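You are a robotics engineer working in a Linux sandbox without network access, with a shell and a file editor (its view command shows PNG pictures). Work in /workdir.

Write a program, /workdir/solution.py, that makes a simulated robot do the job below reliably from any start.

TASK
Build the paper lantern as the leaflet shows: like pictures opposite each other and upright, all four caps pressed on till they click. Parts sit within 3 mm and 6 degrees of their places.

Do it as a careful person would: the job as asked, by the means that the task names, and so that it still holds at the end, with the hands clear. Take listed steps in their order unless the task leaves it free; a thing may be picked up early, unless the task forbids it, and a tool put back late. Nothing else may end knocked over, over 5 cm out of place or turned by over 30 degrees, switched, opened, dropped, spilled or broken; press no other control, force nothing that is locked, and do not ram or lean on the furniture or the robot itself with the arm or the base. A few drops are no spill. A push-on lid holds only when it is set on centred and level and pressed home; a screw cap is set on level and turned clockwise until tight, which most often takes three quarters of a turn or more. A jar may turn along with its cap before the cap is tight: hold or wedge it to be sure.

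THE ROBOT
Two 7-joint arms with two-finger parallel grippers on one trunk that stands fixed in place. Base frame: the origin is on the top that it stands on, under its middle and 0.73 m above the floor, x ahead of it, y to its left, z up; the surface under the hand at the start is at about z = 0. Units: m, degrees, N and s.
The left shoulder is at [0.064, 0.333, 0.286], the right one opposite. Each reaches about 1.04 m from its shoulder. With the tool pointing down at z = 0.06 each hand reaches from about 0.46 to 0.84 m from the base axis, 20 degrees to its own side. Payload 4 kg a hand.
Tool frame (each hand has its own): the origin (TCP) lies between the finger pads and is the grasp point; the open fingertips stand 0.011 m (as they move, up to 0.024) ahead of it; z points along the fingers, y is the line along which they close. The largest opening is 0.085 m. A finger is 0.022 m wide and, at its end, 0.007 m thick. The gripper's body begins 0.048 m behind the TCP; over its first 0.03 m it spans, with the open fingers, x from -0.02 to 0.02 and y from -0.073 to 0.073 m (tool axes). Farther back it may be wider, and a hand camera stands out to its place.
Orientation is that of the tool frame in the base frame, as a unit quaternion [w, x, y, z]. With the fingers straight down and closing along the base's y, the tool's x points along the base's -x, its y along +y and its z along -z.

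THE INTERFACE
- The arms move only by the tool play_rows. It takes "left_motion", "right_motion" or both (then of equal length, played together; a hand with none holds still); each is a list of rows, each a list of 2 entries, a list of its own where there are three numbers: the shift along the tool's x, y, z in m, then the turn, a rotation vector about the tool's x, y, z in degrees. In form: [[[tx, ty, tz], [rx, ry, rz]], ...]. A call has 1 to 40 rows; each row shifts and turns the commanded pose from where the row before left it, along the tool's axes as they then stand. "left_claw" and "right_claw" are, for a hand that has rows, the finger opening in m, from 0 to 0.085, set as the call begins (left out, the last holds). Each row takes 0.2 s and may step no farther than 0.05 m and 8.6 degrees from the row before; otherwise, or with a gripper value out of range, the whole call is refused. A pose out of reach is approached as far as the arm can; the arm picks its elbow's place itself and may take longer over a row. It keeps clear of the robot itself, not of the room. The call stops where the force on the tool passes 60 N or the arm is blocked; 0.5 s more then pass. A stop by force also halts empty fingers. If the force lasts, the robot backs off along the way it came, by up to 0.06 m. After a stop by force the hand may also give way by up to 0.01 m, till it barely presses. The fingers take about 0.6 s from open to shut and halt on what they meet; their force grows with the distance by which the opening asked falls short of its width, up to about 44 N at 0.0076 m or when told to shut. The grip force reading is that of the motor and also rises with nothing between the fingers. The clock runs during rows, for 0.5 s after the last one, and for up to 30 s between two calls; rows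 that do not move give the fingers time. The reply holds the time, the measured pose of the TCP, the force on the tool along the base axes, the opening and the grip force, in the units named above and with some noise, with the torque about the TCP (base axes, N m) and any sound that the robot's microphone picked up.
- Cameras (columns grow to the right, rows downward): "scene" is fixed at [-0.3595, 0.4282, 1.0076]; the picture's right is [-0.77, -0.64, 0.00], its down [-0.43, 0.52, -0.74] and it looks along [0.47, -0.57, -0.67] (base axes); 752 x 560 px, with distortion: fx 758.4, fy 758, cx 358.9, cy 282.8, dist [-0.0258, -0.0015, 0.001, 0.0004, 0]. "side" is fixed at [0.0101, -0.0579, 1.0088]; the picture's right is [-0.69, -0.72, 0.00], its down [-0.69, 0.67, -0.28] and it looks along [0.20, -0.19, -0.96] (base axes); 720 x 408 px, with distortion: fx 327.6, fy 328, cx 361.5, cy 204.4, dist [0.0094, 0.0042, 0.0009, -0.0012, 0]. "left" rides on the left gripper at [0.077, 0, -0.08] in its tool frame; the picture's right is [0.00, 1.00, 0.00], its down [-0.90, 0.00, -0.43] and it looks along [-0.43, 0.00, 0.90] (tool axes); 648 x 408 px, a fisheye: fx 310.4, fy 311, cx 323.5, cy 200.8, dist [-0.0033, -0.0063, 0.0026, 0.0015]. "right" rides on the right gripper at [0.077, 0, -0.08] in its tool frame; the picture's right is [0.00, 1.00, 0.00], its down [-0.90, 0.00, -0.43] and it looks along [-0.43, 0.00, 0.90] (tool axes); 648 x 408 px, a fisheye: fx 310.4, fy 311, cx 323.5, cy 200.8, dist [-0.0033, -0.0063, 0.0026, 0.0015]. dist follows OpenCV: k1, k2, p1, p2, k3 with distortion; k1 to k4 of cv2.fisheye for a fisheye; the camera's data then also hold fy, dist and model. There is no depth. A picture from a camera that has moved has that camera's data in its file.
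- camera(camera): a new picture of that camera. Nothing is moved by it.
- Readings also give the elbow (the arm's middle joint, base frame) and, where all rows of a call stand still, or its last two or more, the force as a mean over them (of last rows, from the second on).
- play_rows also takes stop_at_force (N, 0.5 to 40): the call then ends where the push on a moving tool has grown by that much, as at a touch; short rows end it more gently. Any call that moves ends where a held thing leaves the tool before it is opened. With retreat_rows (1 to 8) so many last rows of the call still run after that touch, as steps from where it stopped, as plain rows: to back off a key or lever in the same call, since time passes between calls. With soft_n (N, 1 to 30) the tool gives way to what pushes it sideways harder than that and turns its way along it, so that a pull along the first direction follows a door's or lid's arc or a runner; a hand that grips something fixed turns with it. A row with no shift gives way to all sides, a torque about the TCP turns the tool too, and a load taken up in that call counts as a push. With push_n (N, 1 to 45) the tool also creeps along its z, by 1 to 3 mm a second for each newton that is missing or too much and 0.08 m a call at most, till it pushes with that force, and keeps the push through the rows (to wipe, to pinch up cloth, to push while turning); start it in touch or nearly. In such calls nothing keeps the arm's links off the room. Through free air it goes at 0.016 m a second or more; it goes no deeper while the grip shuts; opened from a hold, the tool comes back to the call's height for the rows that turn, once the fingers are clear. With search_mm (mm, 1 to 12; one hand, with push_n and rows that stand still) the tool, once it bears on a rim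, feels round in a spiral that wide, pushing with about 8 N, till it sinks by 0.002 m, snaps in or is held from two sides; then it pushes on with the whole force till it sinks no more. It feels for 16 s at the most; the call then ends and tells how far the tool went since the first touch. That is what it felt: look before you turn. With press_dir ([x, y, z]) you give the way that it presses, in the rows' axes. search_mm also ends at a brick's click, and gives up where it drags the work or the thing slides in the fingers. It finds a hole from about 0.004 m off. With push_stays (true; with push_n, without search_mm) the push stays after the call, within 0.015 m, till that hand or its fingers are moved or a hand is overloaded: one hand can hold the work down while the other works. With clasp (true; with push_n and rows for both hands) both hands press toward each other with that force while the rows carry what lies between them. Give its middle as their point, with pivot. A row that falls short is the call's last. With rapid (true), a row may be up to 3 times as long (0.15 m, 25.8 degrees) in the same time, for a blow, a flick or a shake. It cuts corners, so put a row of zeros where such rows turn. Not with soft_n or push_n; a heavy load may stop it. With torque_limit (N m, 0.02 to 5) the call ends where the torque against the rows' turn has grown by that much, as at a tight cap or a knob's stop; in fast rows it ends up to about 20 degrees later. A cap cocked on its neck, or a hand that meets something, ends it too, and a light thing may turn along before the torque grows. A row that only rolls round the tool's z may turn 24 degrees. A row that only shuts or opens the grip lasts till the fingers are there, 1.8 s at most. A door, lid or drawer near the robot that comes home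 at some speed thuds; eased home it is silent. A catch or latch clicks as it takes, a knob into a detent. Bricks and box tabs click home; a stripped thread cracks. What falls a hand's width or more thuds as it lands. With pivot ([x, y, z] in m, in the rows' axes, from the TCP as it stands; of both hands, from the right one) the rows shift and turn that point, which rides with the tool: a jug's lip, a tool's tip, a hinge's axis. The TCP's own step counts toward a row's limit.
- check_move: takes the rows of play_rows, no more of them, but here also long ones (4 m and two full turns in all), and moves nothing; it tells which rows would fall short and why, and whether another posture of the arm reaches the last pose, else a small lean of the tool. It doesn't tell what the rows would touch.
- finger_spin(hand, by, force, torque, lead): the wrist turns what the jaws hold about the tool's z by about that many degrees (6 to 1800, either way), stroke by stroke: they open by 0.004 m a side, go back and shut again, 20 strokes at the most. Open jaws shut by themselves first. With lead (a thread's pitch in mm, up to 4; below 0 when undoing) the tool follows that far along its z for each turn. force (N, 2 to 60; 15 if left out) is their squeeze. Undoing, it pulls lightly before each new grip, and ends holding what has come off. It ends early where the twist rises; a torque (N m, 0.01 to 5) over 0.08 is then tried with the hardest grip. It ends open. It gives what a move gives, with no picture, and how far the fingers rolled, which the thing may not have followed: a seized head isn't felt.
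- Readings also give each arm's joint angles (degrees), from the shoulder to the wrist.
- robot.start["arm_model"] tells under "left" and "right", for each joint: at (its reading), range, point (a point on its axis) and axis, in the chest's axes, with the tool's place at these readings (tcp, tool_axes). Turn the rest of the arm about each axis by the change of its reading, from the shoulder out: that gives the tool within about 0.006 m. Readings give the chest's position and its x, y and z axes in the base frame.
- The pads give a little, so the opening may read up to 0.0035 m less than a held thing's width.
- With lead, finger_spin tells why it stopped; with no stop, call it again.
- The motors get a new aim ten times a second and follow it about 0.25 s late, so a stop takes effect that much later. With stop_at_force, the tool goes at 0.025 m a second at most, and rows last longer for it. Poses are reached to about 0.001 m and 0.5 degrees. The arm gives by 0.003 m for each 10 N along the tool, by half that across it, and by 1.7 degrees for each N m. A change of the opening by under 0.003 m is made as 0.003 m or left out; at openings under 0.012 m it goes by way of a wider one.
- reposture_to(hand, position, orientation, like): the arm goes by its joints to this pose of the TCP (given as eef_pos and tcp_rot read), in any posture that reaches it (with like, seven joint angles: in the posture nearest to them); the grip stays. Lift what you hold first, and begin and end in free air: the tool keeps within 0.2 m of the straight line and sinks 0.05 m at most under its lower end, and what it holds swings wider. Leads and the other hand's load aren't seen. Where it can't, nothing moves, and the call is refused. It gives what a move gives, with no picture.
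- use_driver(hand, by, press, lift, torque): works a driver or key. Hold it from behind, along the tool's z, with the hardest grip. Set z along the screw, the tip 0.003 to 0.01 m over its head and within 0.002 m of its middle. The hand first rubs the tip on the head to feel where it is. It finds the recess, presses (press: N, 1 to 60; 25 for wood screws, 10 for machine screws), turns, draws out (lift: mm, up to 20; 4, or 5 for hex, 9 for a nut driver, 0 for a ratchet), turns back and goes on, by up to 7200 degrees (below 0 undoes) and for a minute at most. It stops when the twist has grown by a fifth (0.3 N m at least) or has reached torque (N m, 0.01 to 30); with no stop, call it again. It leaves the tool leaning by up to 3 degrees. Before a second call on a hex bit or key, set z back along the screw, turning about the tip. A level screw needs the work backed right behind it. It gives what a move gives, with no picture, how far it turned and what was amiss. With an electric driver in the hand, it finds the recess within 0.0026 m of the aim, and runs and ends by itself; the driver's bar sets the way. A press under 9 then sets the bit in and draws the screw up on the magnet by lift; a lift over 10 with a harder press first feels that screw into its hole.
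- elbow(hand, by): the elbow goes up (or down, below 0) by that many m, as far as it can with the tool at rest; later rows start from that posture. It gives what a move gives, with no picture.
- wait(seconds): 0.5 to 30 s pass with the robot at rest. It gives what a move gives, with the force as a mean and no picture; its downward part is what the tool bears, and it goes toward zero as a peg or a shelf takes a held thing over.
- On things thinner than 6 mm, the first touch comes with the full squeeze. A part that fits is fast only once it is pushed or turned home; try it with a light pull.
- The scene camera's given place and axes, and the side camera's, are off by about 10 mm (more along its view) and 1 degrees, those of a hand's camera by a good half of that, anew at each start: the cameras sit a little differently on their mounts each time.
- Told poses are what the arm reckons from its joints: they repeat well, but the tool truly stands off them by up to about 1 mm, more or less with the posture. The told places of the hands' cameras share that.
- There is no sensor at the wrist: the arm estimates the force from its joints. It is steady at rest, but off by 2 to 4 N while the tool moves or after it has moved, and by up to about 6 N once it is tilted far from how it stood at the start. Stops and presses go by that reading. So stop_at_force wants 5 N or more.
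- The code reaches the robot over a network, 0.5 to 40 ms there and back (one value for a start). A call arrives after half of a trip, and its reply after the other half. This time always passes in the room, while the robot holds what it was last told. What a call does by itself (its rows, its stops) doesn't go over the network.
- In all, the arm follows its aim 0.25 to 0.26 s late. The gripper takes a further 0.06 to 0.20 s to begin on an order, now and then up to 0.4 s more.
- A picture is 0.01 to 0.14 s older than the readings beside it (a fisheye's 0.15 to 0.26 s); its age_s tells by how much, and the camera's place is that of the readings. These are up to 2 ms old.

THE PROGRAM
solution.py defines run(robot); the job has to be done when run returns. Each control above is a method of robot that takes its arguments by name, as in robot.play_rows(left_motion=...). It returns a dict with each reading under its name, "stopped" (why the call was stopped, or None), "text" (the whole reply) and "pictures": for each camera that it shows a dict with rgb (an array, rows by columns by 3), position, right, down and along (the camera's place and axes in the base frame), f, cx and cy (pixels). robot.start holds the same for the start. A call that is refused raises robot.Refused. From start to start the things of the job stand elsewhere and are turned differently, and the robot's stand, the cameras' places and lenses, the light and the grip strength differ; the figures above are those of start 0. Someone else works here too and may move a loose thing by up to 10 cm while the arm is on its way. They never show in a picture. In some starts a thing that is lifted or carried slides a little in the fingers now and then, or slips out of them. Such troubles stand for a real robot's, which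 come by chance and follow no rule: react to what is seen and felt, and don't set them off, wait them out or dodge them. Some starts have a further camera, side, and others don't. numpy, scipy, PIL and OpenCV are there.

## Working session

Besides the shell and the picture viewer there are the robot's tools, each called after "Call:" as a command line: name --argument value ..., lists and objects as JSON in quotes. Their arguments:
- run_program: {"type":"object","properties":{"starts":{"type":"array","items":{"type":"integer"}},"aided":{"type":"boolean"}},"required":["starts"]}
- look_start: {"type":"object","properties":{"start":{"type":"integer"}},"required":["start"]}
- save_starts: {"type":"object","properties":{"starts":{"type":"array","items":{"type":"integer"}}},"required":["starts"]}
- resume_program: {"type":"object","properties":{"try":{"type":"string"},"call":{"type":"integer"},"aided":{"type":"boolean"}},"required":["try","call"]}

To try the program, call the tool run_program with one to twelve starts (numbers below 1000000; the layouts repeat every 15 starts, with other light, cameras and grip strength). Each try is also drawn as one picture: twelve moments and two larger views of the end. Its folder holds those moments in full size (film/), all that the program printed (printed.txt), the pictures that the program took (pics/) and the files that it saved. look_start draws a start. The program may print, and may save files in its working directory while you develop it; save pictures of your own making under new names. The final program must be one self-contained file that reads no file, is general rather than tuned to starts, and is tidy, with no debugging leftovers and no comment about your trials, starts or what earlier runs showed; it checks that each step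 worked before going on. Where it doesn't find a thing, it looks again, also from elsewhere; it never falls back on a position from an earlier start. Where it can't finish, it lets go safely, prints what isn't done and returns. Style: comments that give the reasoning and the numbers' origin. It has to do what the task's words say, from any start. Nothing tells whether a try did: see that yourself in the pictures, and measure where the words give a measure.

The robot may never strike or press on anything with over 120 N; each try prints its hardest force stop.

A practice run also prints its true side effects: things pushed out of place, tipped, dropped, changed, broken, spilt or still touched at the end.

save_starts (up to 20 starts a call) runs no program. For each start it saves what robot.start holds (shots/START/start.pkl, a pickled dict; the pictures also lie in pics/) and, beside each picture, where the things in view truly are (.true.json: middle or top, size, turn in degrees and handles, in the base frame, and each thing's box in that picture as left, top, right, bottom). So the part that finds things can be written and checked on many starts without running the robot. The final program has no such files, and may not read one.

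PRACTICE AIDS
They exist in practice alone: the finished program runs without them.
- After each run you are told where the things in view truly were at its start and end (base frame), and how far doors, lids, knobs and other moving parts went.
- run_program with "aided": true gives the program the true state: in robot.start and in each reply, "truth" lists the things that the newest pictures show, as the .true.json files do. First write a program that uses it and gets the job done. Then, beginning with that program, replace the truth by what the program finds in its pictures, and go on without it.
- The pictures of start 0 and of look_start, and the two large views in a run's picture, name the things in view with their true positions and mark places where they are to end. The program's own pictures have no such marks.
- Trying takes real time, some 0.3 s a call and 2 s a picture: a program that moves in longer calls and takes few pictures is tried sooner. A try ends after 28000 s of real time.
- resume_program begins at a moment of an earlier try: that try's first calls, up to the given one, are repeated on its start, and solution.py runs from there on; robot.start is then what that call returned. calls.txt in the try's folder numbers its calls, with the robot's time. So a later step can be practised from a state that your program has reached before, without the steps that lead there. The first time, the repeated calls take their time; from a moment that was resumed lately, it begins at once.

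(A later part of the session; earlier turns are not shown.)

```bash
cd /workdir && cat src/40_plans.py src/50_hands.py
```

```text
# -------------------------------------------------------------------------------- choosing a grip

class Handling:
    """How one kind of part is held and put in."""

    def __init__(self, width, spots, others, yaws, standoff, sag, push, twins, rests):
        self.width = width          # between the pads
        self.spots = spots          # where the middle of the pads' last 22 mm may lie
        self.others = others        # more such spots, best first, for a part that has strayed
        self.yaws = yaws            # directions in which the fingers may close on it
        self.standoff = standoff    # the hand looks from so far behind the grip, clear of the part
        self.sag = sag              # so far it can slide down in the fingers and still be held
        self.hover = sag + 0.010    # it is lifted so far over what held it, and waits so far over its seat
        self.push = push            # the force that tells that it goes no farther into its seat
        self.twins = [turn('z', yaw) for yaw in twins]      # turns that leave it the same
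        self.rests = rests          # attitudes in which it may be set down on the table


def on_axis(*heights):
    return [shift(z=height) for height in heights]


def on_bars(*offsets):
    return [turn('z', yaw) @ shift(x, 0.061, 0.006) for x in offsets for yaw in QUARTERS]


ROUND = range(0, 360, 30)
STANDING, LYING = np.eye(4), turn('x', 90)
DROPPED = shift(z=0.009)    # leaning fingers may reach below a cap, which is then let go from up to this high
HANDLING = {
    'candle': Handling(0.040, on_axis(0.034), on_axis(0.044, 0.022), ROUND,
                       0.075, 0.018, 8, ROUND, [STANDING, LYING]),
    'post': Handling(0.020, on_axis(0.123), on_axis(0.085, 0.105, 0.065, 0.136, 0.045, 0.026), QUARTERS,
                     0.080, 0.028, 12, [0], [LYING]),
    'panel': Handling(0.005, [shift(x, 0, 0.110) for x in (0, -0.015, 0.015)],
                      [shift(x, 0, z) for z in (0.114, 0.08) for x in (-0.036, 0.036)], (0, 180),
                      0.075, 0.028, 12, (0, 180), []),
    'crown': Handling(0.030, on_bars(0, -0.012, 0.012), on_bars(-0.026, 0.026), (0, 180),
                      0.075, 0.008, 12, QUARTERS, [STANDING]),
    'cap': Handling(0.022, on_axis(0.008), [], ROUND, 0.055, 0.008, 8, ROUND, [DROPPED, DROPPED @ LYING]),
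}
STEEPEST = 70       # a hand that leans more sees too little of the seat, and its wrist comes near the table


def twins_of(part):
    """Turns that leave a part the same; a round one may have any yaw."""
    return turn('z', np.arange(0, 360, 2)) if part.solids[0].round else HANDLING[part.kind].twins


def opening_for(thing):
    """A part that has fallen often lies close to something, so the fingers go down closer to it."""
    return HANDLING[thing.kind].width + (0.009 if thing.strayed else 0.022)


def grips(thing):
    """Tool poses in the thing's frame that grip it as it lies, and how awkward each is.

    The hand may lean about the line that the fingers close along; that keeps the pads flat on the
    part and brings places near the arm's foot or far from it within reach.
    """
    handling, found, costs = HANDLING[thing.kind], [], []
    pad = fingertips(handling.width) - 0.011
    corners = [(x, y, pad + 0.011) for x in (-0.011, 0.011) for y in (-handling.width / 2, handling.width / 2)]
    spots, yaws = [(spot, 0, 0) for spot in handling.spots], handling.yaws
    if thing.strayed:       # it may lie in a tight place, so it gets more choice
        spots += [(spot, 0, 10 + 3 * rank) for rank, spot in enumerate(handling.others)]
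        if thing.solids[0].round:
            spots, yaws = spots + [(handling.spots[0], aside, 15) for aside in (-0.005, 0.005)], range(0, 360, 10)
    rest = shift(z=-thing.lowest) @ thing.pose if thing.kind == 'cap' else thing.laid_flat(thing.pose)
    for (spot, aside, cost), yaw, lean in itertools.product(spots, yaws, range(-180, 180, 15)):
        tool = rest @ spot @ turn('z', yaw) @ DOWN @ turn('y', lean) @ shift(aside, 0, -pad)
        rise = max(0, 0.002 - carry(tool, corners)[:, 2].min())         # fingertips stay off what it rests on
        grip = inverse(rest) @ shift(z=rise) @ tool
        tool = thing.pose @ grip
        if lean_of(tool) < STEEPEST and abs(tool[2, 1]) < 0.85 and rise < 0.0125:
            found.append(grip)
            costs.append(cost + lean_of(tool) + 600 * abs((inverse(spot) @ shift())[0, 3]))
    return np.array(found).reshape(-1, 4, 4), np.array(costs)


def held_balls(thing, grip):
    """A held thing, also as it would hang had it slid, as balls of no size in the tool frame.

    grip is the tool's pose in the thing's frame.
    """
    skin = thing.skin()
    points = carry(inverse(grip), np.vstack([skin, skin[skin[:, 2] < 0.015] - (0, 0, HANDLING[thing.kind].sag)]))
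    return np.c_[points, np.zeros(len(points))]


def way_in(tool, handling, rise):
    """The straight moves at a grip or a release: backed off, there, and risen with the part."""
    return np.stack([tool @ shift(z=-handling.standoff), tool @ shift(z=-handling.standoff / 2), tool,
                     shift(z=rise / 2) @ tool, shift(z=rise) @ tool], -3)


def lift_height(thing):
    """How far a thing has to go straight up to come free of what it stands in."""
    return HANDLING[thing.kind].hover + (0.01 if thing.seat is None else thing.seat.entry)


class Move:
    """One way to bring a thing to a seat: grip is the tool's pose in the thing's frame, twin the
    turn by which the thing ends up in its seat."""

    def __init__(self, hand, thing, grip, seat, twin, cost):
        self.hand, self.thing, self.grip, self.seat, self.twin, self.cost = hand, thing, grip, seat, twin, cost

    @property
    def goal(self):
        return self.seat.pose @ self.twin

    @property
    def landing(self):
        """Where the thing comes to rest when it is let go."""
        return self.goal if self.seat.host else self.thing.laid_flat(self.goal)

    def path(self):
        """The free path of the tool from over the thing to over its seat, or None."""
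        room, handling = self.hand.room([self.thing], planning=True), HANDLING[self.thing.kind]
        ends = [shift(z=lift_height(self.thing)) @ self.thing.pose,
                shift(z=self.seat.entry + handling.hover) @ self.goal]
        balls = np.vstack([hand_balls(handling.width), held_balls(self.thing, self.grip)])
        return room.route(*room.arm.solve(np.array(ends) @ self.grip), balls, self.thing)


def usable_grips(hand, room, thing):
    """The grips that a hand can take, their costs and their joint angles. room must not hold the thing."""
    handling = HANDLING[thing.kind]
    if hand.held is thing:
        return hand.grip[None], np.zeros(1), room.arm.solve(way_in(hand.tool[None], handling, 0)[:, 2:])
    balls = hand_balls(opening_for(thing))
    held, costs = grips(thing)
    picks = way_in(thing.pose @ held, handling, lift_height(thing))
    itself = gaps_to([thing], carry(picks[:, :3], balls[:, :3]), balls[:, 3]).min((1, 2)) > 0.001
    good = itself & room.allows(picks, balls, 0.001).all(1)
    return held[good], costs[good], room.arm.solve(picks[good])


def moves_to(hand, room, thing, usable, seat):
    """The moves by which one hand may bring a thing to a seat, best first.

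    Both ends are tested here, the path between them is not.
    """
    handling, arm = HANDLING[thing.kind], room.arm
    held, costs, picks = usable
    tools = (seat.pose @ np.array(handling.twins))[:, None] @ held
    ends = way_in(tools, handling, seat.entry + handling.hover)
    q = arm.solve(ends)
    slack = np.minimum(arm.slack(q).min(-1), arm.slack(picks).min(-1)) * (lean_of(tools) < STEEPEST)
    travel = np.abs(q[..., -1, :] - picks[:, -1]) @ (0.03, 0, 0, 0, 0.05, 0, 0.04)
    costs = costs + lean_of(tools) + travel + 1.5 * np.maximum(0, 12 - slack)
    order = [np.unravel_index(i, costs.shape) for i in np.argsort(costs, axis=None) if slack.flat[i] > 0]
    balls = hand_balls(handling.width + 0.014)
    for first in range(0, len(order), 20):
        batch = order[first:first + 20]
        for at, clear in zip(batch, room.allows(np.array([ends[at] for at in batch]), balls, 0.001).all(1)):
            if clear and not hand.avoids(tools[at]) and not hand.avoids(thing.pose @ held[at[1]]):
                yield Move(hand, thing, held[at[1]], seat, handling.twins[at[0]], costs[at])


def offers_for(hands, thing, seats):
    """For each seat, the moves by which any hand may bring a thing there, best first."""
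    able = [hand for hand in hands if hand.held is thing] or hands
    rooms = [hand.room([thing], planning=True) for hand in able]
    usable = [usable_grips(hand, room, thing) for hand, room in zip(able, rooms)]
    for seat in seats:
        moves = [moves_to(hand, room, thing, held, seat) for hand, room, held in zip(able, rooms, usable)]
        yield heapq.merge(*moves, key=lambda move: move.cost)


def roundabout(legs):
    """How much longer a path is than one straight up and straight across."""
    places = place_of(np.vstack(legs))
    across = places[-1] - places[0]
    return length(np.diff(places, axis=0)).sum() - length(across[:2]) - abs(across[2])


def best_move(hands, things, seats, patience=12):
    """The move to make next, when any of the things may go to any of the seats; or None.

    All things are paired with seats at once, so that the last ones are still within one arm's
    reach. The hardest pair goes first, while there is most room round the seats. A long way round
    counts against a move, as a part is at risk for as long as it is carried.
    """
    offers = {(row, column): moves for row, thing in enumerate(things)
              for column, moves in enumerate(offers_for(hands, thing, seats))}
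    pools, free = {pair: list(itertools.islice(moves, 1)) for pair, moves in offers.items()}, []
    for _ in range(patience):
        best = {pair: min(pool, key=lambda move: move.cost) for pair, pool in pools.items() if pool}
        costs = np.full((len(things), len(seats)), 1000.0)
        for pair, move in best.items():
            costs[pair] = move.cost
        pairs = [pair for pair in zip(*linear_sum_assignment(costs ** 2)) if pair in best]
        if not pairs:
            break
        pair = max(pairs, key=lambda pair: costs[pair])
        move = best[pair]
        if move in free:
            return move
        if (legs := move.path()) is None:
            pools[pair].remove(move)
        else:
            free.append(move)
            move.cost += 200 * max(0, roundabout(legs) - 0.1)
        pools[pair] += itertools.islice(offers[pair], 1)
    return min(free, key=lambda move: move.cost, default=None)


def pushes_for(hands, thing, table):
    """The pushes over the table that would bring a thing to where it can be gripped, best first."""
    rooms, body, found = [hand.room([thing], planning=True) for hand in hands], carry(thing.pose, thing.core()), []
    least = min(0, gaps_to(rooms[0].things, body, 0, table=False).min()) - 0.002      # it may slide along a wall
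    for heading, distance in itertools.product(range(0, 360, 15), (0.04, 0.08)):
        push = distance * turn('z', heading)[:3, 0]
        there = Thing(thing.kind, shift(*push) @ thing.pose)
        swept = body + np.linspace(0, push, 6)[:, None]
        inside = table.solids[0].half - np.abs(carry(inverse(table.pose), [there.middle])[0])
        if inside[:2].min() > 0.04 and gaps_to(rooms[0].things, swept, 0, table=False).min() > least:
            choice = sum(len(usable_grips(hand, room, there)[0]) for hand, room in zip(hands, rooms))
            found += [(np.log1p(choice) - 15 * distance, push)] * (choice > 0)
    return [push for _, push in sorted(found, key=lambda entry: -entry[0])]


def ways_to_push(hand, thing, push):
    """Stacks of tool poses in which the shut fingertips come down behind a thing, push it and rise; best first."""
    ahead, balls, body = unit(push), hand_balls(0), carry(thing.pose, thing.skin(0.008))
    leans, bearings, rolls = np.array([(lean, bearing, roll) for lean in (0, 15, 30, 45, 60)
                                       for bearing in (ROUND if lean else [0]) for roll in ROUND]).T
    tools = turn('z', bearings) @ turn('y', leans) @ turn('z', rolls) @ DOWN @ shift(z=-fingertips(0))
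    centres, radii = carry(tools, balls[:, :3]), balls[:, 3]
    lift = thing.lowest + 0.003 - (centres[..., 2] - radii).min(1)
    touching = centres[..., 2] - radii + lift[:, None] < body[:, 2].max()
    back = np.where(touching, centres @ ahead + radii, -1).max(1) - ((body - thing.middle) @ ahead).min() + 0.005
    tools[:, :3, 3] += thing.middle * (1, 1, 0) - back[:, None] * ahead + lift[:, None] * (0, 0, 1)
    stops = np.array([shift(*(share * (push + 0.005 * ahead) + (0, 0, up))) for share, up in
                      ((0, 0.05), (0, 0), (0.33, 0), (0.67, 0), (1, 0), (1, 0.05))])
    ways = (stops @ tools[:, None])[np.argsort(leans - 30 * np.abs(tools[:, :3, 1] @ ahead))]      # flat side ahead
    return ways[hand.room([thing], planning=True).allows(ways, balls, 0.001).all(1)]
# ----------------------------------------------------------------------------------------- moving

STILL = [[0, 0, 0], [0, 0, 0]]
FULLY_OPEN = 0.085
CAMERA = (0.077, 0, -0.08)      # in the tool frame


def spaced(poses, pace, twist=8.0):
    """Poses along a path, evenly spaced at no more than pace and twist, without its start."""
    steps = np.array([step_between(a, b) for a, b in zip(poses, poses[1:])])
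    effort = np.maximum(length(steps[:, :3]) / pace, np.degrees(length(steps[:, 3:])) / twist) + 1e-9
    marks = np.r_[0, np.cumsum(effort)]
    at = np.interp(np.linspace(0, marks[-1], int(marks[-1]) + 2)[1:], marks, np.arange(len(marks)))
    whole = np.minimum(at.astype(int), len(steps) - 1)
    return [poses[i] @ nudge(steps[i] * share) for i, share in zip(whole, at - whole)]


def rows_through(poses):
    steps = [step_between(a, b) for a, b in zip(poses, poses[1:])]
    return [[step[:3].tolist(), np.degrees(step[3:]).tolist()] for step in steps]


class Hand:
    """One arm with its gripper and camera."""

    def __init__(self, cell, side):
        self.cell, self.side = cell, side
        self.arm = Arm(cell.robot.start['arm_model'][side], np.array(cell.robot.start['chest position']))
        self.outward = np.sign(self.arm.foot[1])
        self.mount, self.doubt = np.eye(4), 0.008       # the camera's error, and what may be left of it
        self.held = self.grip = None                    # the thing in the fingers, the tool's pose in its frame
        self.gripped = None                             # the opening at which the fingers shut on it
        self.barred = []                                # tool poses that the arm has failed to take

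    def reading(self, name):
        return self.cell.readings[f'{self.side}_{name}']

    @property
    def tool(self):
        pose = shift(*self.reading('eef_pos'))
        pose[:3, :3] = Rotation.from_quat(np.roll(self.reading('tcp_rot'), -1)).as_matrix()
        return pose

    @property
    def joints(self):
        return np.array(self.reading('joint angles')) * self.arm.signs

    @property
    def other(self):
        return next(hand for hand in self.cell.hands if hand is not self)

    def avoids(self, tool):
        return any(near(tool, barred, 0.008, 12) for barred in self.barred)

    def raised(self, swing, roll=0.0):
        """A posture with the fingers 0.45 m up, well over the leaflet, the tallest thing."""
        return np.array([swing, 5, 0, 75, 0, 100, roll], float)

    @property
    def parked(self):
        return self.raised(75 * self.outward)

    def room(self, without=(), planning=False):
        """This arm's surroundings; for planning ahead, the other arm counts as parked."""
        things = [thing for thing in self.cell.things if thing is not self.held and thing not in without]
        other = self.other.parked if planning else self.other.joints
        return Room(self.arm, [*things, *self.cell.fences.values(), *self.cell.border], self.other.arm, other)

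    def tool_balls(self, opening=None):
        """The hand with what it holds, its fingers both as they stand and at another opening."""
        balls = [hand_balls(gap) for gap in (self.reading('opening'), opening) if gap is not None]
        return np.vstack(balls + ([] if self.held is None else [held_balls(self.held, self.grip)]))

    def balls(self):
        """The whole arm as it stands."""
        own = hand_balls(self.reading('opening'))
        points, radii = self.arm.balls(self.joints, own)
        points[:len(own)] = carry(self.tool, own[:, :3])
        column = np.c_[np.linspace(self.arm.foot, self.arm.shoulder, 9), np.full(9, 0.048)]
        return np.vstack([np.c_[points, radii], column])

    def look(self):
        picture = self.cell.robot.camera(camera=self.side)['pictures'][self.side]
        mast = [np.c_[np.linspace(a, b, 30), np.full(30, radius)] for a, b, radius in Room.MAST]
        return View(picture, self, np.vstack([self.balls(), self.other.balls(), *mast]))

    # -------------------------------------------------------------------------------- rows

    def command(self, control, **arguments):
        """Makes a call that moves this hand and tells whether it was stopped. A held thing has to be there still."""
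        stopped = self.cell.call(control, **arguments)['stopped'] or ''
        if self.held is not None:
            self.held.pose = self.tool @ inverse(self.grip)
            if 'left the tool' in stopped or not self.holds(self.held):
                thing, self.held = self.held, None
                self.cell.lose(thing)
                raise Trouble(f'the {thing.kind} slipped out of the {self.side} hand')
        return bool(stopped)

    def play(self, rows, opening=None, **guards):
        """Plays rows and tells whether they were stopped."""
        claw = {} if opening is None else {f'{self.side}_claw': float(np.clip(opening, 0, FULLY_OPEN))}
        return any(self.command('play_rows', **{f'{self.side}_motion': rows[first:first + 40]}, **claw, **guards)
                   for first in range(0, len(rows), 40))

    def holds(self, thing):
        """The pads give by up to 3.5 mm, and the motor must be pressing."""
        width = HANDLING[thing.kind].width
        return max(0.0008, width - 0.005) < self.reading('opening') < width + 0.004 and self.reading('grasp_force') > 6

    def set_fingers(self, opening):
        self.play([STILL] * 2, opening)

    def grasp(self, thing, grip):
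        """Shuts the fingers on a thing, which then sits midway between them."""
        self.play([STILL] * 4, 0)
        if not self.holds(thing):
            raise Trouble(f'the fingers did not get hold of the {thing.kind}')
        self.held, self.grip, self.gripped, thing.seat = thing, grip, self.reading('opening'), None

    def straight(self, target, pace=0.03):
        if self.play(rows_through([self.tool, *spaced([self.tool, target], pace)])):
            raise Trouble(f'the {self.side} hand was stopped: {self.cell.readings["stopped"]}')

    def settle(self, target):
        """Goes to a pose close by, and takes out what the joints' friction leaves over."""
        for _ in range(4):
            if not near(self.tool, target, 0.00035, 0.25):
                self.straight(target, 0.015)
        if not near(self.tool, target, 0.002, 1.5):
            raise OutOfReach(f'the {self.side} hand does not come to its place')

    def feel(self, target, force):
        """Goes toward a pose slowly, and tells whether it was stopped by a touch."""
        return self.play(rows_through([self.tool, *spaced([self.tool, target], 0.005)]), stop_at_force=force)

    def creep(self, target, force):
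        """Goes down in steps of 1.5 mm, and tells whether it met something.

        The force is read at rest, where it is good to 1 N, so this feels a far lighter touch.
        """
        forces = []
        for row in rows_through([self.tool, *spaced([self.tool, target], 0.0015)]):
            self.play([row, STILL, STILL])
            forces.append(self.reading('contact_force')[2])
            if forces[-1] - np.median(forces) > force:
                return True
        return False

    def can_follow(self, poses):
        """Asks the robot whether it can take the tool through these poses from where it is."""
        poses = [self.tool, *poses]
        reply = self.cell.robot.check_move(**{f'{self.side}_motion': rows_through(poses)})
        return 'every row is in reach' in reply['text']

    # -------------------------------------------------------------------------------- paths

    def posture(self):
        """The elbow-up posture for the tool's present pose, its roll counted as the wrist stands."""
        q = self.arm.solve(self.tool)
        q[6] = self.joints[6] + wrap(q[6] - self.joints[6])
        return q

    def travel(self, target, opening=None):
        """Takes the tool to a pose along a free path; the fingers open or shut on the way."""
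        legs = self.room().route(self.posture(), self.arm.solve(target), self.tool_balls(opening), self.held)
        if legs is None or self.avoids(target):
            raise OutOfReach(f'no free path for the {self.side} hand')
        legs[0][0], legs[-1][-1] = self.tool, target
        if not self.can_follow(thinned(np.vstack(legs))):
            raise OutOfReach(f'the {self.side} arm cannot follow its path')
        # The motors lag, so the tool rests for a row between legs rather than cut the corner.
        pace = 0.045 if self.held is None else 0.03
        rows = [row for leg in legs for row in rows_through([leg[0], *spaced(leg, pace)]) + [STILL]]
        if self.play(rows, opening) or not near(self.tool, target, 0.012, 6):
            self.barred.append(target)
            self.cell.doubted = place_of(self.tool)
            raise Trouble(f'the {self.side} hand did not arrive: {self.cell.readings["stopped"]}')

    def reposture(self, q):
        """Goes by the joints to a raised posture; this undoes the drift of the elbow in rows.

        The tool may leave the straight line by 0.2 m only, so a long swing is made in parts.
        """
        self.rise()
        start = self.raised(*self.posture()[[0, 6]])
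        for stop in np.linspace(start, q, int(abs(q[0] - start[0]) // 75) + 2)[1:]:
            tool = self.arm.chain(stop)[2]
            self.command('reposture_to', hand=self.side, position=place_of(tool).tolist(),
                         orientation=np.roll(Rotation.from_matrix(tool[:3, :3]).as_quat(), 1).tolist(),
                         like=(stop * self.arm.signs).tolist())

    def rise(self):
        """Takes the hand up to where it may move by its joints, as that can sink by 0.05 m."""
        if carry(self.tool, self.tool_balls()[:, :3])[:, 2].min() > 0.33 and lean_of(self.tool) < 35:
            return
        q = self.posture()
        for swing, roll in itertools.product((0, -25, 25), (q[6], 0.7 * q[6])):
            try:
                return self.travel(self.arm.chain(self.raised(np.clip(q[0] + swing, -150, 150), roll))[2])
            except OutOfReach:
                continue
        self.straight(shift(z=max(0.03, 0.37 - self.tool[2, 3])) @ self.tool)

    def park(self):
        if np.abs(self.joints - self.parked).max() > 10:
            try:
                self.reposture(self.parked)
            except OutOfReach:
                self.travel(self.arm.chain(self.parked)[2])

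    def go(self, target, opening=None):
        """Takes the tool to a pose, by way of a fresh posture if the present one does not serve."""
        self.other.park()
        if self.held is not None or abs(self.joints[2]) < 45:
            try:
                return self.travel(target, opening)
            except OutOfReach:
                pass
        q = self.arm.solve(target)
        self.reposture(self.raised(np.clip(q[0] * self.outward, -70, 150) * self.outward, q[6]))
        self.travel(target, opening)

    def aim_at(self, target, distance, opening, slant=0.0, bearing=0.0, roll=None):
        """Aims the fingers at a point and tells whether the hand got there. They point straight down
        as nearly as the arm can, or else the camera looks from slant degrees toward bearing.
        """
        grid = np.array([(s, b, r, d) for s in (0, 12, 24, 36, 48) for b in (ROUND if s else [0])
                         for r in ROUND for d in (distance, 1.4 * distance)], float)
        back = np.tile(np.eye(4), (len(grid), 1, 1))
        back[:, 2, 3] = -grid[:, 3]
        poses = shift(*target) @ turn('z', grid[:, 1]) @ turn('y', grid[:, 0]) @ turn('z', grid[:, 2]) @ DOWN @ back
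        q = self.arm.solve(poses)
        wished = (turn('z', bearing) @ turn('y', slant))[:3, 2]
        sight = unit(carry(poses, [CAMERA if slant else (0, 0, 0)])[:, 0] - target)
        costs = np.degrees(np.arccos(np.clip(sight @ wished, -1, 1))) + 0.15 * grid[:, 0] + 12 * (grid[:, 3] > distance)
        costs += 0.03 * np.abs(q[:, 6] - self.joints[6]) if roll is None else 0.4 * np.abs(q[:, 6] - roll)
        costs += np.maximum(0, 10 - self.arm.slack(q))
        poses = poses[np.argsort(costs)]
        for pose in poses[self.room(planning=True).allows(poses, self.tool_balls(opening), 0.02)][:6]:
            try:
                self.go(pose, opening)
                return True
            except OutOfReach:
                continue
        return False

    def view_of(self, target, distance, slant=0.0, bearing=0.0, roll=None):
        """A picture of a point, or None."""
        if self.aim_at(target, distance, FULLY_OPEN if self.held is None else None, slant, bearing, roll):
            return self.steady_look()
        return None

    def steady_look(self):
        """A picture is up to 0.26 s older than its pose, so the arm first comes to rest."""
        self.play([STILL])
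        return self.look()


def thinned(poses, count=30):
    """No more than count poses of a path, its end among them."""
    return list(poses[np.unique(np.linspace(0, len(poses) - 1, count + 1).round().astype(int))[1:]])
```

```bash
cd /workdir && cat src/60_cell.py
```

```text
# ------------------------------------------------------------------------------- knowing the table

def modelled(kind, pose=np.eye(4)):
    """A thing at a pose; a rack comes with its four parts."""
    thing = Thing(kind, pose)
    return [thing] + [Thing(part, seat.pose, seat) for part, seats in thing.seats.items() for seat in seats
                      if kind != 'base']


def border_of(table, leaflet):
    """The space beyond the table's edges, up to the height of a railing. A hand may overhang an edge by 0.05 m.

    The edge that the leaflet faces is open, as that is where its reader would stand.
    """
    reach, front = table.solids[0].half[:2] + 0.05, yaw_of(leaflet.pose) - 90 - yaw_of(table.pose)
    return Thing('border', table.pose, solids=[block((1, 3, 0.2), (reach[n % 2] + 0.5, 0, 0), 'table', turn('z', yaw))
                                               for n, yaw in enumerate(QUARTERS) if abs(wrap(yaw - front)) > 45])


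def stands_in(part, seat):
    """Whether a part sits right in a seat, judged at its middle."""
    middle = shift(*place_of(part.solids[0].frame) * (0, 0, 1))
    offs = np.array([step_between(home @ middle, part.pose @ middle) for home in seat.pose @ twins_of(part)])
    return (np.abs(np.c_[offs[:, :3], np.degrees(offs[:, 3:])]) < LEEWAYS.get(part.kind, LEEWAY)).all(1).any()


def groove_signs(views, post, things):
    """For the post's faces toward +x, +y, -x and -y: how much darker the middle is, and how well seen."""
    sums, weights = np.zeros(4), np.zeros(4)
    heights = np.linspace(0.06, SHOULDER - 0.006, 14)
    for view, (number, yaw) in itertools.product(views, enumerate(QUARTERS)):
        face = post.pose @ turn('z', yaw)
        toward = carry(inverse(face), [view.eye])[0]
        facing = toward[0] / np.hypot(*toward[:2])
        points = carry(face, [(0.01, y, z) for z in heights for y in (-0.0066, 0, 0.0066)])
        seen = view.sees(points, things).reshape(-1, 3).all(1)
        if facing > 0.4 and toward[0] > 0.035 and seen.sum() > 2:
            light = np.log(sample(view.image, view.pixels(points).reshape(-1, 3, 2)).mean(-1)[seen])
            weight = facing ** 2 * seen.sum() * toward[0] / length(toward - (0, 0, 0.1)) ** 2
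            sums[number] += weight * np.median(light[:, ::2].min(1) - light[:, 1])
            weights[number] += weight
    return sums / np.maximum(weights, 1e-9), weights


def picture_on(views, panel, things):
    """Which picture a panel shows, or None if too little of it is in sight."""
    paper = np.array([(x, 0, z) for x in np.linspace(-0.036, 0.036, 13) for z in np.linspace(0.03, 0.115, 15)])
    counts = {'toadstool': 0.0, 'fir': 0.0}
    for view in views:
        toward = unit(carry(inverse(panel.pose), [view.eye])[0] - (0, 0, 0.07))
        points = carry(panel.pose, paper + (0, 0.0025 * np.sign(toward[1]), 0))
        pixels = view.pixels(points[view.sees(points, things)])[None]
        if abs(toward[1]) > 0.15 and pixels.size:
            for name in counts:
                counts[name] += sample(view.colour(name), pixels).sum()
    best = max(counts, key=counts.get)
    return best if counts[best] > 6 and counts[best] > 0.8 * sum(counts.values()) else None


class Cell:
    """The robot and what it knows of the table."""

    def __init__(self, robot):
        self.robot, self.readings = robot, robot.start
        self.hands = [Hand(self, side) for side in ('left', 'right')]
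        self.things = []
        self.lost = []          # groups of things that are not where they were
        self.fences = {}        # round lost hosts, which are in the way still
        self.doubted = None     # a place that has to be looked at before going on
        self.table = None
        self.border = []        # round the table: what stands beyond it is not known
        self.spots = []         # places of the table that were seen bare
        self.clicks = 0         # how many have been heard

    def call(self, control, **arguments):
        try:
            self.readings = getattr(self.robot, control)(**arguments)
        except self.robot.Refused as refusal:
            raise OutOfReach(f'{control} was refused: {refusal}') from None
        self.clicks += any(line.startswith('heard') and ('snap' in line or 'click' in line)
                           for line in self.readings['text'].splitlines())
        return self.readings

    def all(self, kind):
        return [thing for thing in self.things if thing.kind == kind]

    @property
    def base(self):
        return self.all('base')[0]

    def family(self, host):
        """A thing and the parts that stand in it."""
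        return [host] + [thing for thing in self.things if thing.host is host]

    def lose(self, thing):
        """Takes a thing, with what stands in it, out of the model until it is found again."""
        group, thing.seat, thing.strayed = self.family(thing), None, True
        self.things = [other for other in self.things if other not in group]
        self.lost.append(group)
        if thing.seats:         # it may have been moved by 0.1 m
            top = max(carry(member.pose, member.skin())[:, 2].max() for member in group)
            drum = lathe([(thing.radius + 0.1, 0), (thing.radius + 0.1, top)], (0, 0, 0), 'table')
            self.fences[thing] = Thing('fence', thing.pose, solids=[drum])

    def seat_of(self, part):
        """The seat that a part stands in; where it stands askew, one that only tells how far to lift it."""
        for seat in (seat for host in self.things for seat in host.seats.get(part.kind, ())):
            x, y, z = part.place - place_of(seat.pose)
            if np.hypot(x, y) < 0.015 and stands_in(part, seat):
                return seat
            if np.hypot(x, y) < 0.008 and -0.005 < z < seat.entry and part.pose[2, 2] > 0.9:
                return Seat(seat.host, inverse(seat.host.pose) @ part.pose, seat.entry)
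        return None

    def take_seat(self, part):
        """Notes what a part stands in. A seat in the lantern has so little play that it gives the pose."""
        part.seat = self.seat_of(part)
        if part.seat in self.base.seats.get(part.kind, ()):
            part.pose = min(part.seat.pose @ twins_of(part), key=lambda pose: apart(pose, part.pose)[1])

    def has_room(self, thing):
        """Whether a thing can be where it is thought to be: in a seat, or for the most part outside of all others."""
        inside = [solid.holds(carry(inverse(other.pose) @ thing.pose, thing.core()))
                  for other, solid in pieces_of(self.things) if other is not thing]
        return not inside or np.any(inside, 0).mean() < 0.2 or self.seat_of(thing) is not None

    def stands_out(self, views, group):
        """Whether a find has room and an outline of its own; else it may be a piece of something of its colour."""
        things = [thing for thing in self.things if thing not in group] + group
        return self.has_room(group[0]) and sum(len(outline(view, group, things)[0]) for view in views) > 4 * FEW

    def spare_seats(self, part):
        """Where a part can be set down outside the lantern: in its rack, or on the table."""
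        others, handling = [thing for thing in self.things if thing is not part], HANDLING[part.kind]
        for rack in self.all(part.kind + ' rack'):
            for seat in rack.seats[part.kind]:
                if all(length(thing.place - place_of(seat.pose)) > 0.01 for thing in self.things):
                    yield from (Seat(rack, seat.local @ turn('z', yaw), seat.entry)
                                for yaw in (QUARTERS if part.kind == 'post' else [0]))
        for rest in handling.rests:
            rest = max(rest @ turn('z', QUARTERS), key=lambda pose: pose[2, :3] @ part.pose[2, :3])
            rest = shift(z=rest[2, 3]) @ part.laid_flat(rest)
            rest[:2, 3] -= carry(rest, part.core()).mean(0)[:2]
            skin, taken = carry(rest, part.skin(0.03)), []
            for spot in self.spots:
                if len(taken) < 8 and all(length(spot - other) > 0.1 for other in taken):
                    poses = [on_table(*spot, yaw) for yaw in (range(0, 360, 45) if rest[2, 2] < 0.5 else [0])]
                    poses = [pose for pose in poses if gaps_to(others, carry(pose, skin), 0, table=False).min() > 0.03]
                    taken += [spot] * bool(poses)
                    yield from (Seat(None, pose @ rest, 0.004) for pose in poses)

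    def look_round(self, place, distance, bearings, slant=40):
        """Pictures of a place from several sides, by the free hand that has it best within reach."""
        hands = sorted(self.hands, key=lambda hand: abs(length((place - hand.arm.foot)[:2]) - 0.42)
                       + (hand.held is not None))
        views = (next(filter(None, (hand.view_of(place, distance, slant, bearing) for hand in hands)), None)
                 for bearing in bearings)
        return list(filter(None, views))

    # ------------------------------------------------------------------------------ first look

    def sweep(self, radius, swings):
        """Overhead pictures round the foot of each arm; the long side of a picture lies outward."""
        views = []
        for hand in self.hands:
            for swing in swings:
                try:
                    hand.go(shift(*hand.arm.foot) @ turn('z', swing * hand.outward) @ shift(radius, 0, 0.43)
                            @ turn('z', 90) @ DOWN @ turn('y', 20), FULLY_OPEN if hand.held is None else None)
                except OutOfReach:
                    continue
                views.append(hand.steady_look())
        return [view for view in views if view.useful]

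    def search(self, kind, count, views, rough=False):
        """Adds up to count things of a kind to the model: the likeliest whose outlines are there.

        In a rough search the cameras are too far off for outlines, so colour alone counts.
        """
        found, cell = [], 0.012 if kind == 'leaflet' or rough else 0.006 if kind in PERIODS else 0.004
        for pose, score in Map(views, self.things, (0.3, 0), 0.9, cell).candidates(modelled(kind), 2 * count + 1):
            group = modelled(kind, pose)
            if rough:
                found.append((score * filling(views, group, self.things + group)[0], group))
            elif score > 0.5:
                agrees = best_fit(views, group, self.things + group, [(pose, FLAT, 10)])
                if agrees > (0.25 if kind == 'leaflet' else 0.4) and self.stands_out(views, group):
                    found.append((score ** 2 * agrees, group))
        for _, group in sorted(found, key=lambda entry: -entry[0]):
            if count and all(length(group[0].place - thing.place) > 0.018 for thing in self.all(kind)):
                self.things += group
                count -= 1

    def large_things(self):
        return [Guess(self.family(thing)) for thing in self.things if thing.kind in PERIODS]

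    def level_cameras(self, views):
        """A first calibration: the pictures of the large things have to agree with each other."""
        for kind in PERIODS:
            self.search(kind, 1, views, rough=True)
        for reach in (24, 12):
            fit(views, self.large_things(), self.things, reach, self.hands)
        self.things = []

    def survey(self):
        """Finds everything. Large things come first: they calibrate the cameras for the small ones."""
        for hand in self.hands:
            hand.rise()
        for hand in sorted(self.hands, key=lambda hand: -hand.tool[1, 3] * hand.outward):
            hand.park()
        views = []
        for sweep in SWEEPS:
            views += self.sweep(*sweep)
            if self.hands[0].doubt > 0.005:
                self.things = []
                self.level_cameras(views)
            for kind in PERIODS:
                if not self.all(kind):
                    self.search(kind, 1, views)
            if self.all('base'):
                if self.hands[0].doubt > 0.005:
                    self.calibrate(views)
                for kind in KIT:
                    if len(self.all(kind)) < KIT[kind]:
                        self.search(kind, KIT[kind] - len(self.all(kind)), views)
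            missing = [kind for kind, count in KIT.items() if len(self.all(kind)) < count]
            if not missing:
                self.table = Map(views, self.things, (0.3, 0), 1.1, 0.01).table()
                self.border = [border_of(self.table, *self.all('leaflet'))]
                self.spots = Map(views, [], (0.4, 0), 0.6, 0.02).bare_spots()
                return
        raise Stuck('not found: ' + ', '.join(missing))

    def calibrate(self, overview):
        """Finds how the cameras really sit on the hands.

        Rolling the wrist swings a mount's error round while the things stay put, which tells the
        two apart; two distances tell a shift of the camera from a tilt.
        """
        fit(overview, self.large_things(), self.things, 10, self.hands)
        flat = [Guess([thing]) for thing in self.all('base') + self.all('crown')]
        for hand in self.hands[::-1]:
            target = self.base.place + (0, 0, BASE_TOP)
            views = [hand.view_of(target, distance, roll=roll) for distance, roll in
                     ((0.27, 130), (0.13, 135), (0.13, 45), (0.13, -45), (0.13, -135), (0.27, -50))]
            overview += filter(None, views)
            for reach in (12, 5):
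                fit([view for view in overview if view.hand is hand], flat, self.things, reach, [hand])
            hand.doubt = 0.003
        fit(overview, self.large_things(), self.things, 8)

    def inspect(self, kind):
        """Looks at a rack from its sides until all of its parts are known."""
        rack, views = self.all(kind + ' rack')[0], []
        for side in (45, 225, 135, 315, 0, 180) if kind == 'post' else (90, 270, 60, 240, 120, 300):
            views += self.look_round(rack.place + (0, 0, 0.11), 0.14, [yaw_of(rack.pose) + side], 45)
            if not self.verify(views, rack):
                self.review(rack.place)
                views = []
            if len(views) > 1:
                fit(views, [Guess([rack])] + [Guess([part], PLAY[kind], part.pose) for part in self.all(kind)],
                    self.things)
                unread = [part for part in self.all(kind) if not self.read(views, part)]
                pictures = [part.picture for part in self.all(kind) if part not in unread]
                if kind == 'panel' and len(unread) == 1 and len(set(pictures)) == 2:
                    unread.pop().picture = min(pictures, key=pictures.count)        # there are two of each
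                if not unread:
                    return
        raise Stuck(f'could not tell the {kind}s apart')

    def read(self, views, part):
        """Reads which way round a post stands, or what a panel shows. Tells whether that is certain."""
        if part.kind == 'post':
            signs, weights = groove_signs(views, part, self.things)
            votes = np.clip(signs / GROOVE_DARK - 1, -1, 1) * weights / (weights + 5)
            scores = votes + np.roll(votes, -1)
            certain = np.diff(np.sort(scores))[-1] > 0.5
            part.pose = part.pose @ turn('z', 90 * scores.argmax() * certain)
            return certain
        if part.kind == 'panel':
            picture = picture_on(views, part, self.things)
            part.picture = picture or part.picture
            return picture is not None
        return True

    # ----------------------------------------------------------------------------- second looks

    def verify(self, views, thing):
        """Corrects a thing by pictures, and tells whether it is still there; if not, it is lost.

        What the pictures show too little of is left as it is. A dark part on the dark crown or base
        has little outline to agree with.
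        """
        group, before = self.family(thing), thing.pose
        if filling(views, group, self.things)[1] < SPECK:
            return True
        if thing.host is None:
            there = best_fit(views, group, self.things, [(before, STEADY, 5), (before, FLAT, 12)]) > 0.4
        else:
            ways = self.ways_home(thing, before) if thing.host is self.base else [(before, PLAY[thing.kind], 4)]
            score = best_fit(views, group, self.things, ways + [(before, ASKEW, 10)], before, bonus=0.2)
            there = score > (0.5 if thing.tone == 'pale' else 0.3)
            if thing.kind == 'post' and not thing.built_in:
                self.read(views, thing)
            self.take_seat(thing)
        if not there:
            self.lose(thing)
        return there

    def review(self, place):
        """Looks again at the loose things round a place, and finds those that are lost.

        What has fallen is sought first, as it may cover things that are still in their places.
        What is built in counts as loose until panels hold the posts and hide the candle.
        """
        views = self.look_round(place * (1, 1, 0) + (0, 0, 0.05), 0.22, (180, 60, 300))
        walled = any(panel.built_in for panel in self.all('panel'))
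        loose = [thing for thing in self.things if (thing.kind in HANDLING or thing.seats)
                 and not (thing.built_in and walled) and all(thing is not hand.held for hand in self.hands)
                 and length((thing.place - place)[:2]) < 0.25]
        self.find_lost(views, [])
        for thing in sorted(loose, key=lambda thing: thing.host is not None):
            if thing in self.things:
                self.verify(views, thing)
        self.find_lost(views, SWEEPS)
        if self.lost:
            raise Stuck(f'a {self.lost[0][0].kind} is nowhere to be seen')
        self.doubted = None

    def find_lost(self, views, sweeps):
        for group in sorted(self.lost, key=lambda group: -group[0].radius):
            if self.find(group, views, sweeps):
                self.lost.remove(group)
                self.fences.pop(group[0], None)

    def find(self, group, views, sweeps):
        """Looks for a lost thing, round its last place and then in sweeps all over; tells whether it was found.

        Only when a clear find cannot be had will a poorer one do.
        """
        thing, last = group[0], group[0].pose
        for sweep, least in zip((None, *sweeps), (0.6, 0.6, 0.52, 0.45)):
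            views = views + self.sweep(*sweep) if sweep else views
            masked = [other for other in self.things
                      if other.tone == thing.tone or other.kind == 'leaflet' or thing.seats]
            area = Map(views, masked, *(((0.3, 0), 0.9, 0.006) if sweep else (place_of(last), 0.3, 0.004)), self.table)
            if thing.seats:
                move_group(group, on_table(0, 0, yaw_of(last) - PERIODS[thing.kind] / 2))
                poses = [pose @ thing.pose for pose, _ in area.candidates(group, 3)]
            else:
                poses = [pose for pose, _, _ in self.ways_home(thing, last)]
                poses += area.landings(thing, self.things, 0.06 if sweep else 0.22)
                if thing.kind == 'cap' and not sweep:
                    poses.append(self.on_crown(views, thing))
            self.things += group
            found = False
            try:
                tried = [(self.try_at(views, group, pose), thing.pose) for pose in poses]
                for score, pose in sorted(tried, key=lambda pair: -pair[0]):
                    move_group(group, pose)
                    if found := score > 0.25 and self.has_room(thing) and self.confirm(group, least):
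                        return True
            finally:
                if not found:
                    self.things = [other for other in self.things if other not in group]
                    move_group(group, last)
        return False

    def ways_home(self, part, pose):
        """Ways to fit a part had it dropped from a pose straight into a free seat."""
        return [(min(seat.pose @ turn('z', QUARTERS), key=lambda home: apart(home, pose)[1]),
                 SNUG if host is self.base else PLAY[part.kind], 4)
                for host in self.things for seat in host.seats.get(part.kind, ())
                if length((seat.pose - pose)[:2, 3]) < 0.015
                and all(other.seat is not seat for other in self.things if other is not part)]

    def on_crown(self, views, cap):
        """The likeliest pose of a cap had it fallen onto the crown, where its colour does not give it away."""
        poses = self.all('crown')[0].pose @ on_bars(*np.arange(-0.06, 0.06, 0.01)) @ shift(z=CROWN_THICK / 2)
        ways = [(pose, FLAT, 6) for pose in poses
                if all(length(place_of(pose) - other.place) > 0.025 for other in self.all('cap'))]
        best_fit(views, [cap], self.things + [cap], ways, bonus=0)
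        return cap.pose

    def try_at(self, views, group, pose):
        """Fits a thing near a pose, in each attitude that it could be mistaken in, and gives its agreement.

        It lies flat on the table or, a cap, on the crown. Any other pose has to agree better: a little
        if a known thing props it or it rocks on its dome, much if not.
        """
        thing, others, results = group[0], [other for other in self.things if other not in group], []
        middle = shift(*place_of(thing.solids[0].frame))
        about = shift(*place_of(pose @ middle)) if thing.kind == 'cap' else pose @ middle
        if thing.kind in ('crown', 'panel') and pose[2, 2] < 0:     # either way up, these have the same outline
            about = about @ turn('y', 180)
        ground = (CROWN_SEAT + CROWN_THICK) * (thing.kind == 'cap' and pose[2, 3] > CROWN_SEAT)
        for start in about @ np.array(ATTITUDES.get(thing.kind, [np.eye(4)])) @ inverse(middle):
            flat = shift(z=ground) @ thing.laid_flat(start)
            results.append((best_fit(views, group, self.things, [(flat, FLAT, 12)]), thing.pose))
            if not thing.seats and results[-1][0] < 0.8:
                score = best_fit(views, group, self.things, [(start, FREE, 12)])
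                propped = gaps_to(others, carry(thing.pose, thing.skin(0.008)), 0, table=False).min() < 0.004
                rocks = thing.kind == 'cap' and thing.pose[2, 2] < -0.25 and thing.lowest < ground + 0.002
                if thing.lowest > -0.002:
                    results.append((score - (0.05 if propped or rocks else 0.2), thing.pose))
        score, pose = max(results, key=lambda result: result[0])
        if ways := self.ways_home(thing, pose):
            seated = best_fit(views, group, self.things, ways, pose)
            if seated > score - 0.15:       # a seat draws in what falls close to it
                return seated
        move_group(group, pose)
        return score

    def confirm(self, group, least):
        """Takes close pictures of a thing that seems to be found, and tells whether it is that thing."""
        thing = group[0]
        across = np.degrees(np.arctan2(thing.pose[1, 2], thing.pose[0, 2])) + 90
        distance = 0.28 if thing.seats else 0.11 if thing.kind == 'cap' else 0.15
        views = self.look_round(thing.middle, distance, across + np.array(QUARTERS))
        if self.try_at(views, group, thing.pose) < least or not self.stands_out(views, group):
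            return False
        for bearing in (45, 225, 135, 315):
            if not self.read(views, thing):
                views += self.look_round(thing.middle, 0.12, [across + bearing], 55)
        self.take_seat(thing)
        return True


END_FOR_END = [np.eye(4), turn('x', 180)]
ATTITUDES = {'post': END_FOR_END, 'candle': END_FOR_END,        # a cap is nearly a ball to the cameras
             'cap': END_FOR_END + [turn('z', yaw + tilt) @ turn('x', tilt)
                                   for tilt, step in ((90, 45), (118, 45), (150, 90)) for yaw in range(0, 360, step)]}
KIT = {'leaflet': 1, 'panel rack': 1, 'post rack': 1, 'base': 1, 'crown': 1, 'candle': 1, 'cap': 4}
SWEEPS = [(0.36, (-62, -20, 25, 70)), (0.5, (-40, 0, 45, 90)), (0.27, (-70, -35, 5, 50, 110))]     # radius, swings
SNUG = (0.0007, 0.0007, 0.0003, 0.5, 0.5, 0.7)      # the play of a part in the lantern
ASKEW = (0.002, 0.002, 0.006, 3, 3, 3)      # a part that did not go home
# How far a part may seem to be off in its seat. A cap stands 2 mm proud until it is pressed. A panel's
# foot lies in shade, which blurs its height and its lean; between two posts it can only be in their grooves.
LEEWAY = (0.003, 0.003, 0.003, 5, 5, 5)
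LEEWAYS = {'cap': (0.003, 0.003, 0.006, 5, 5, 5), 'panel': (0.004, 0.004, 0.008, 10, 5, 5)}
GROOVE_DARK = 0.4       # about half of what a groove is darker than the wood beside it, as a logarithm
PLAY = {'post': (0.001, 0.001, 0, 0.7, 0.7, 2), 'panel': (0.002, 0.001, 0, 2, 0, 0.7)}      # in their racks
```

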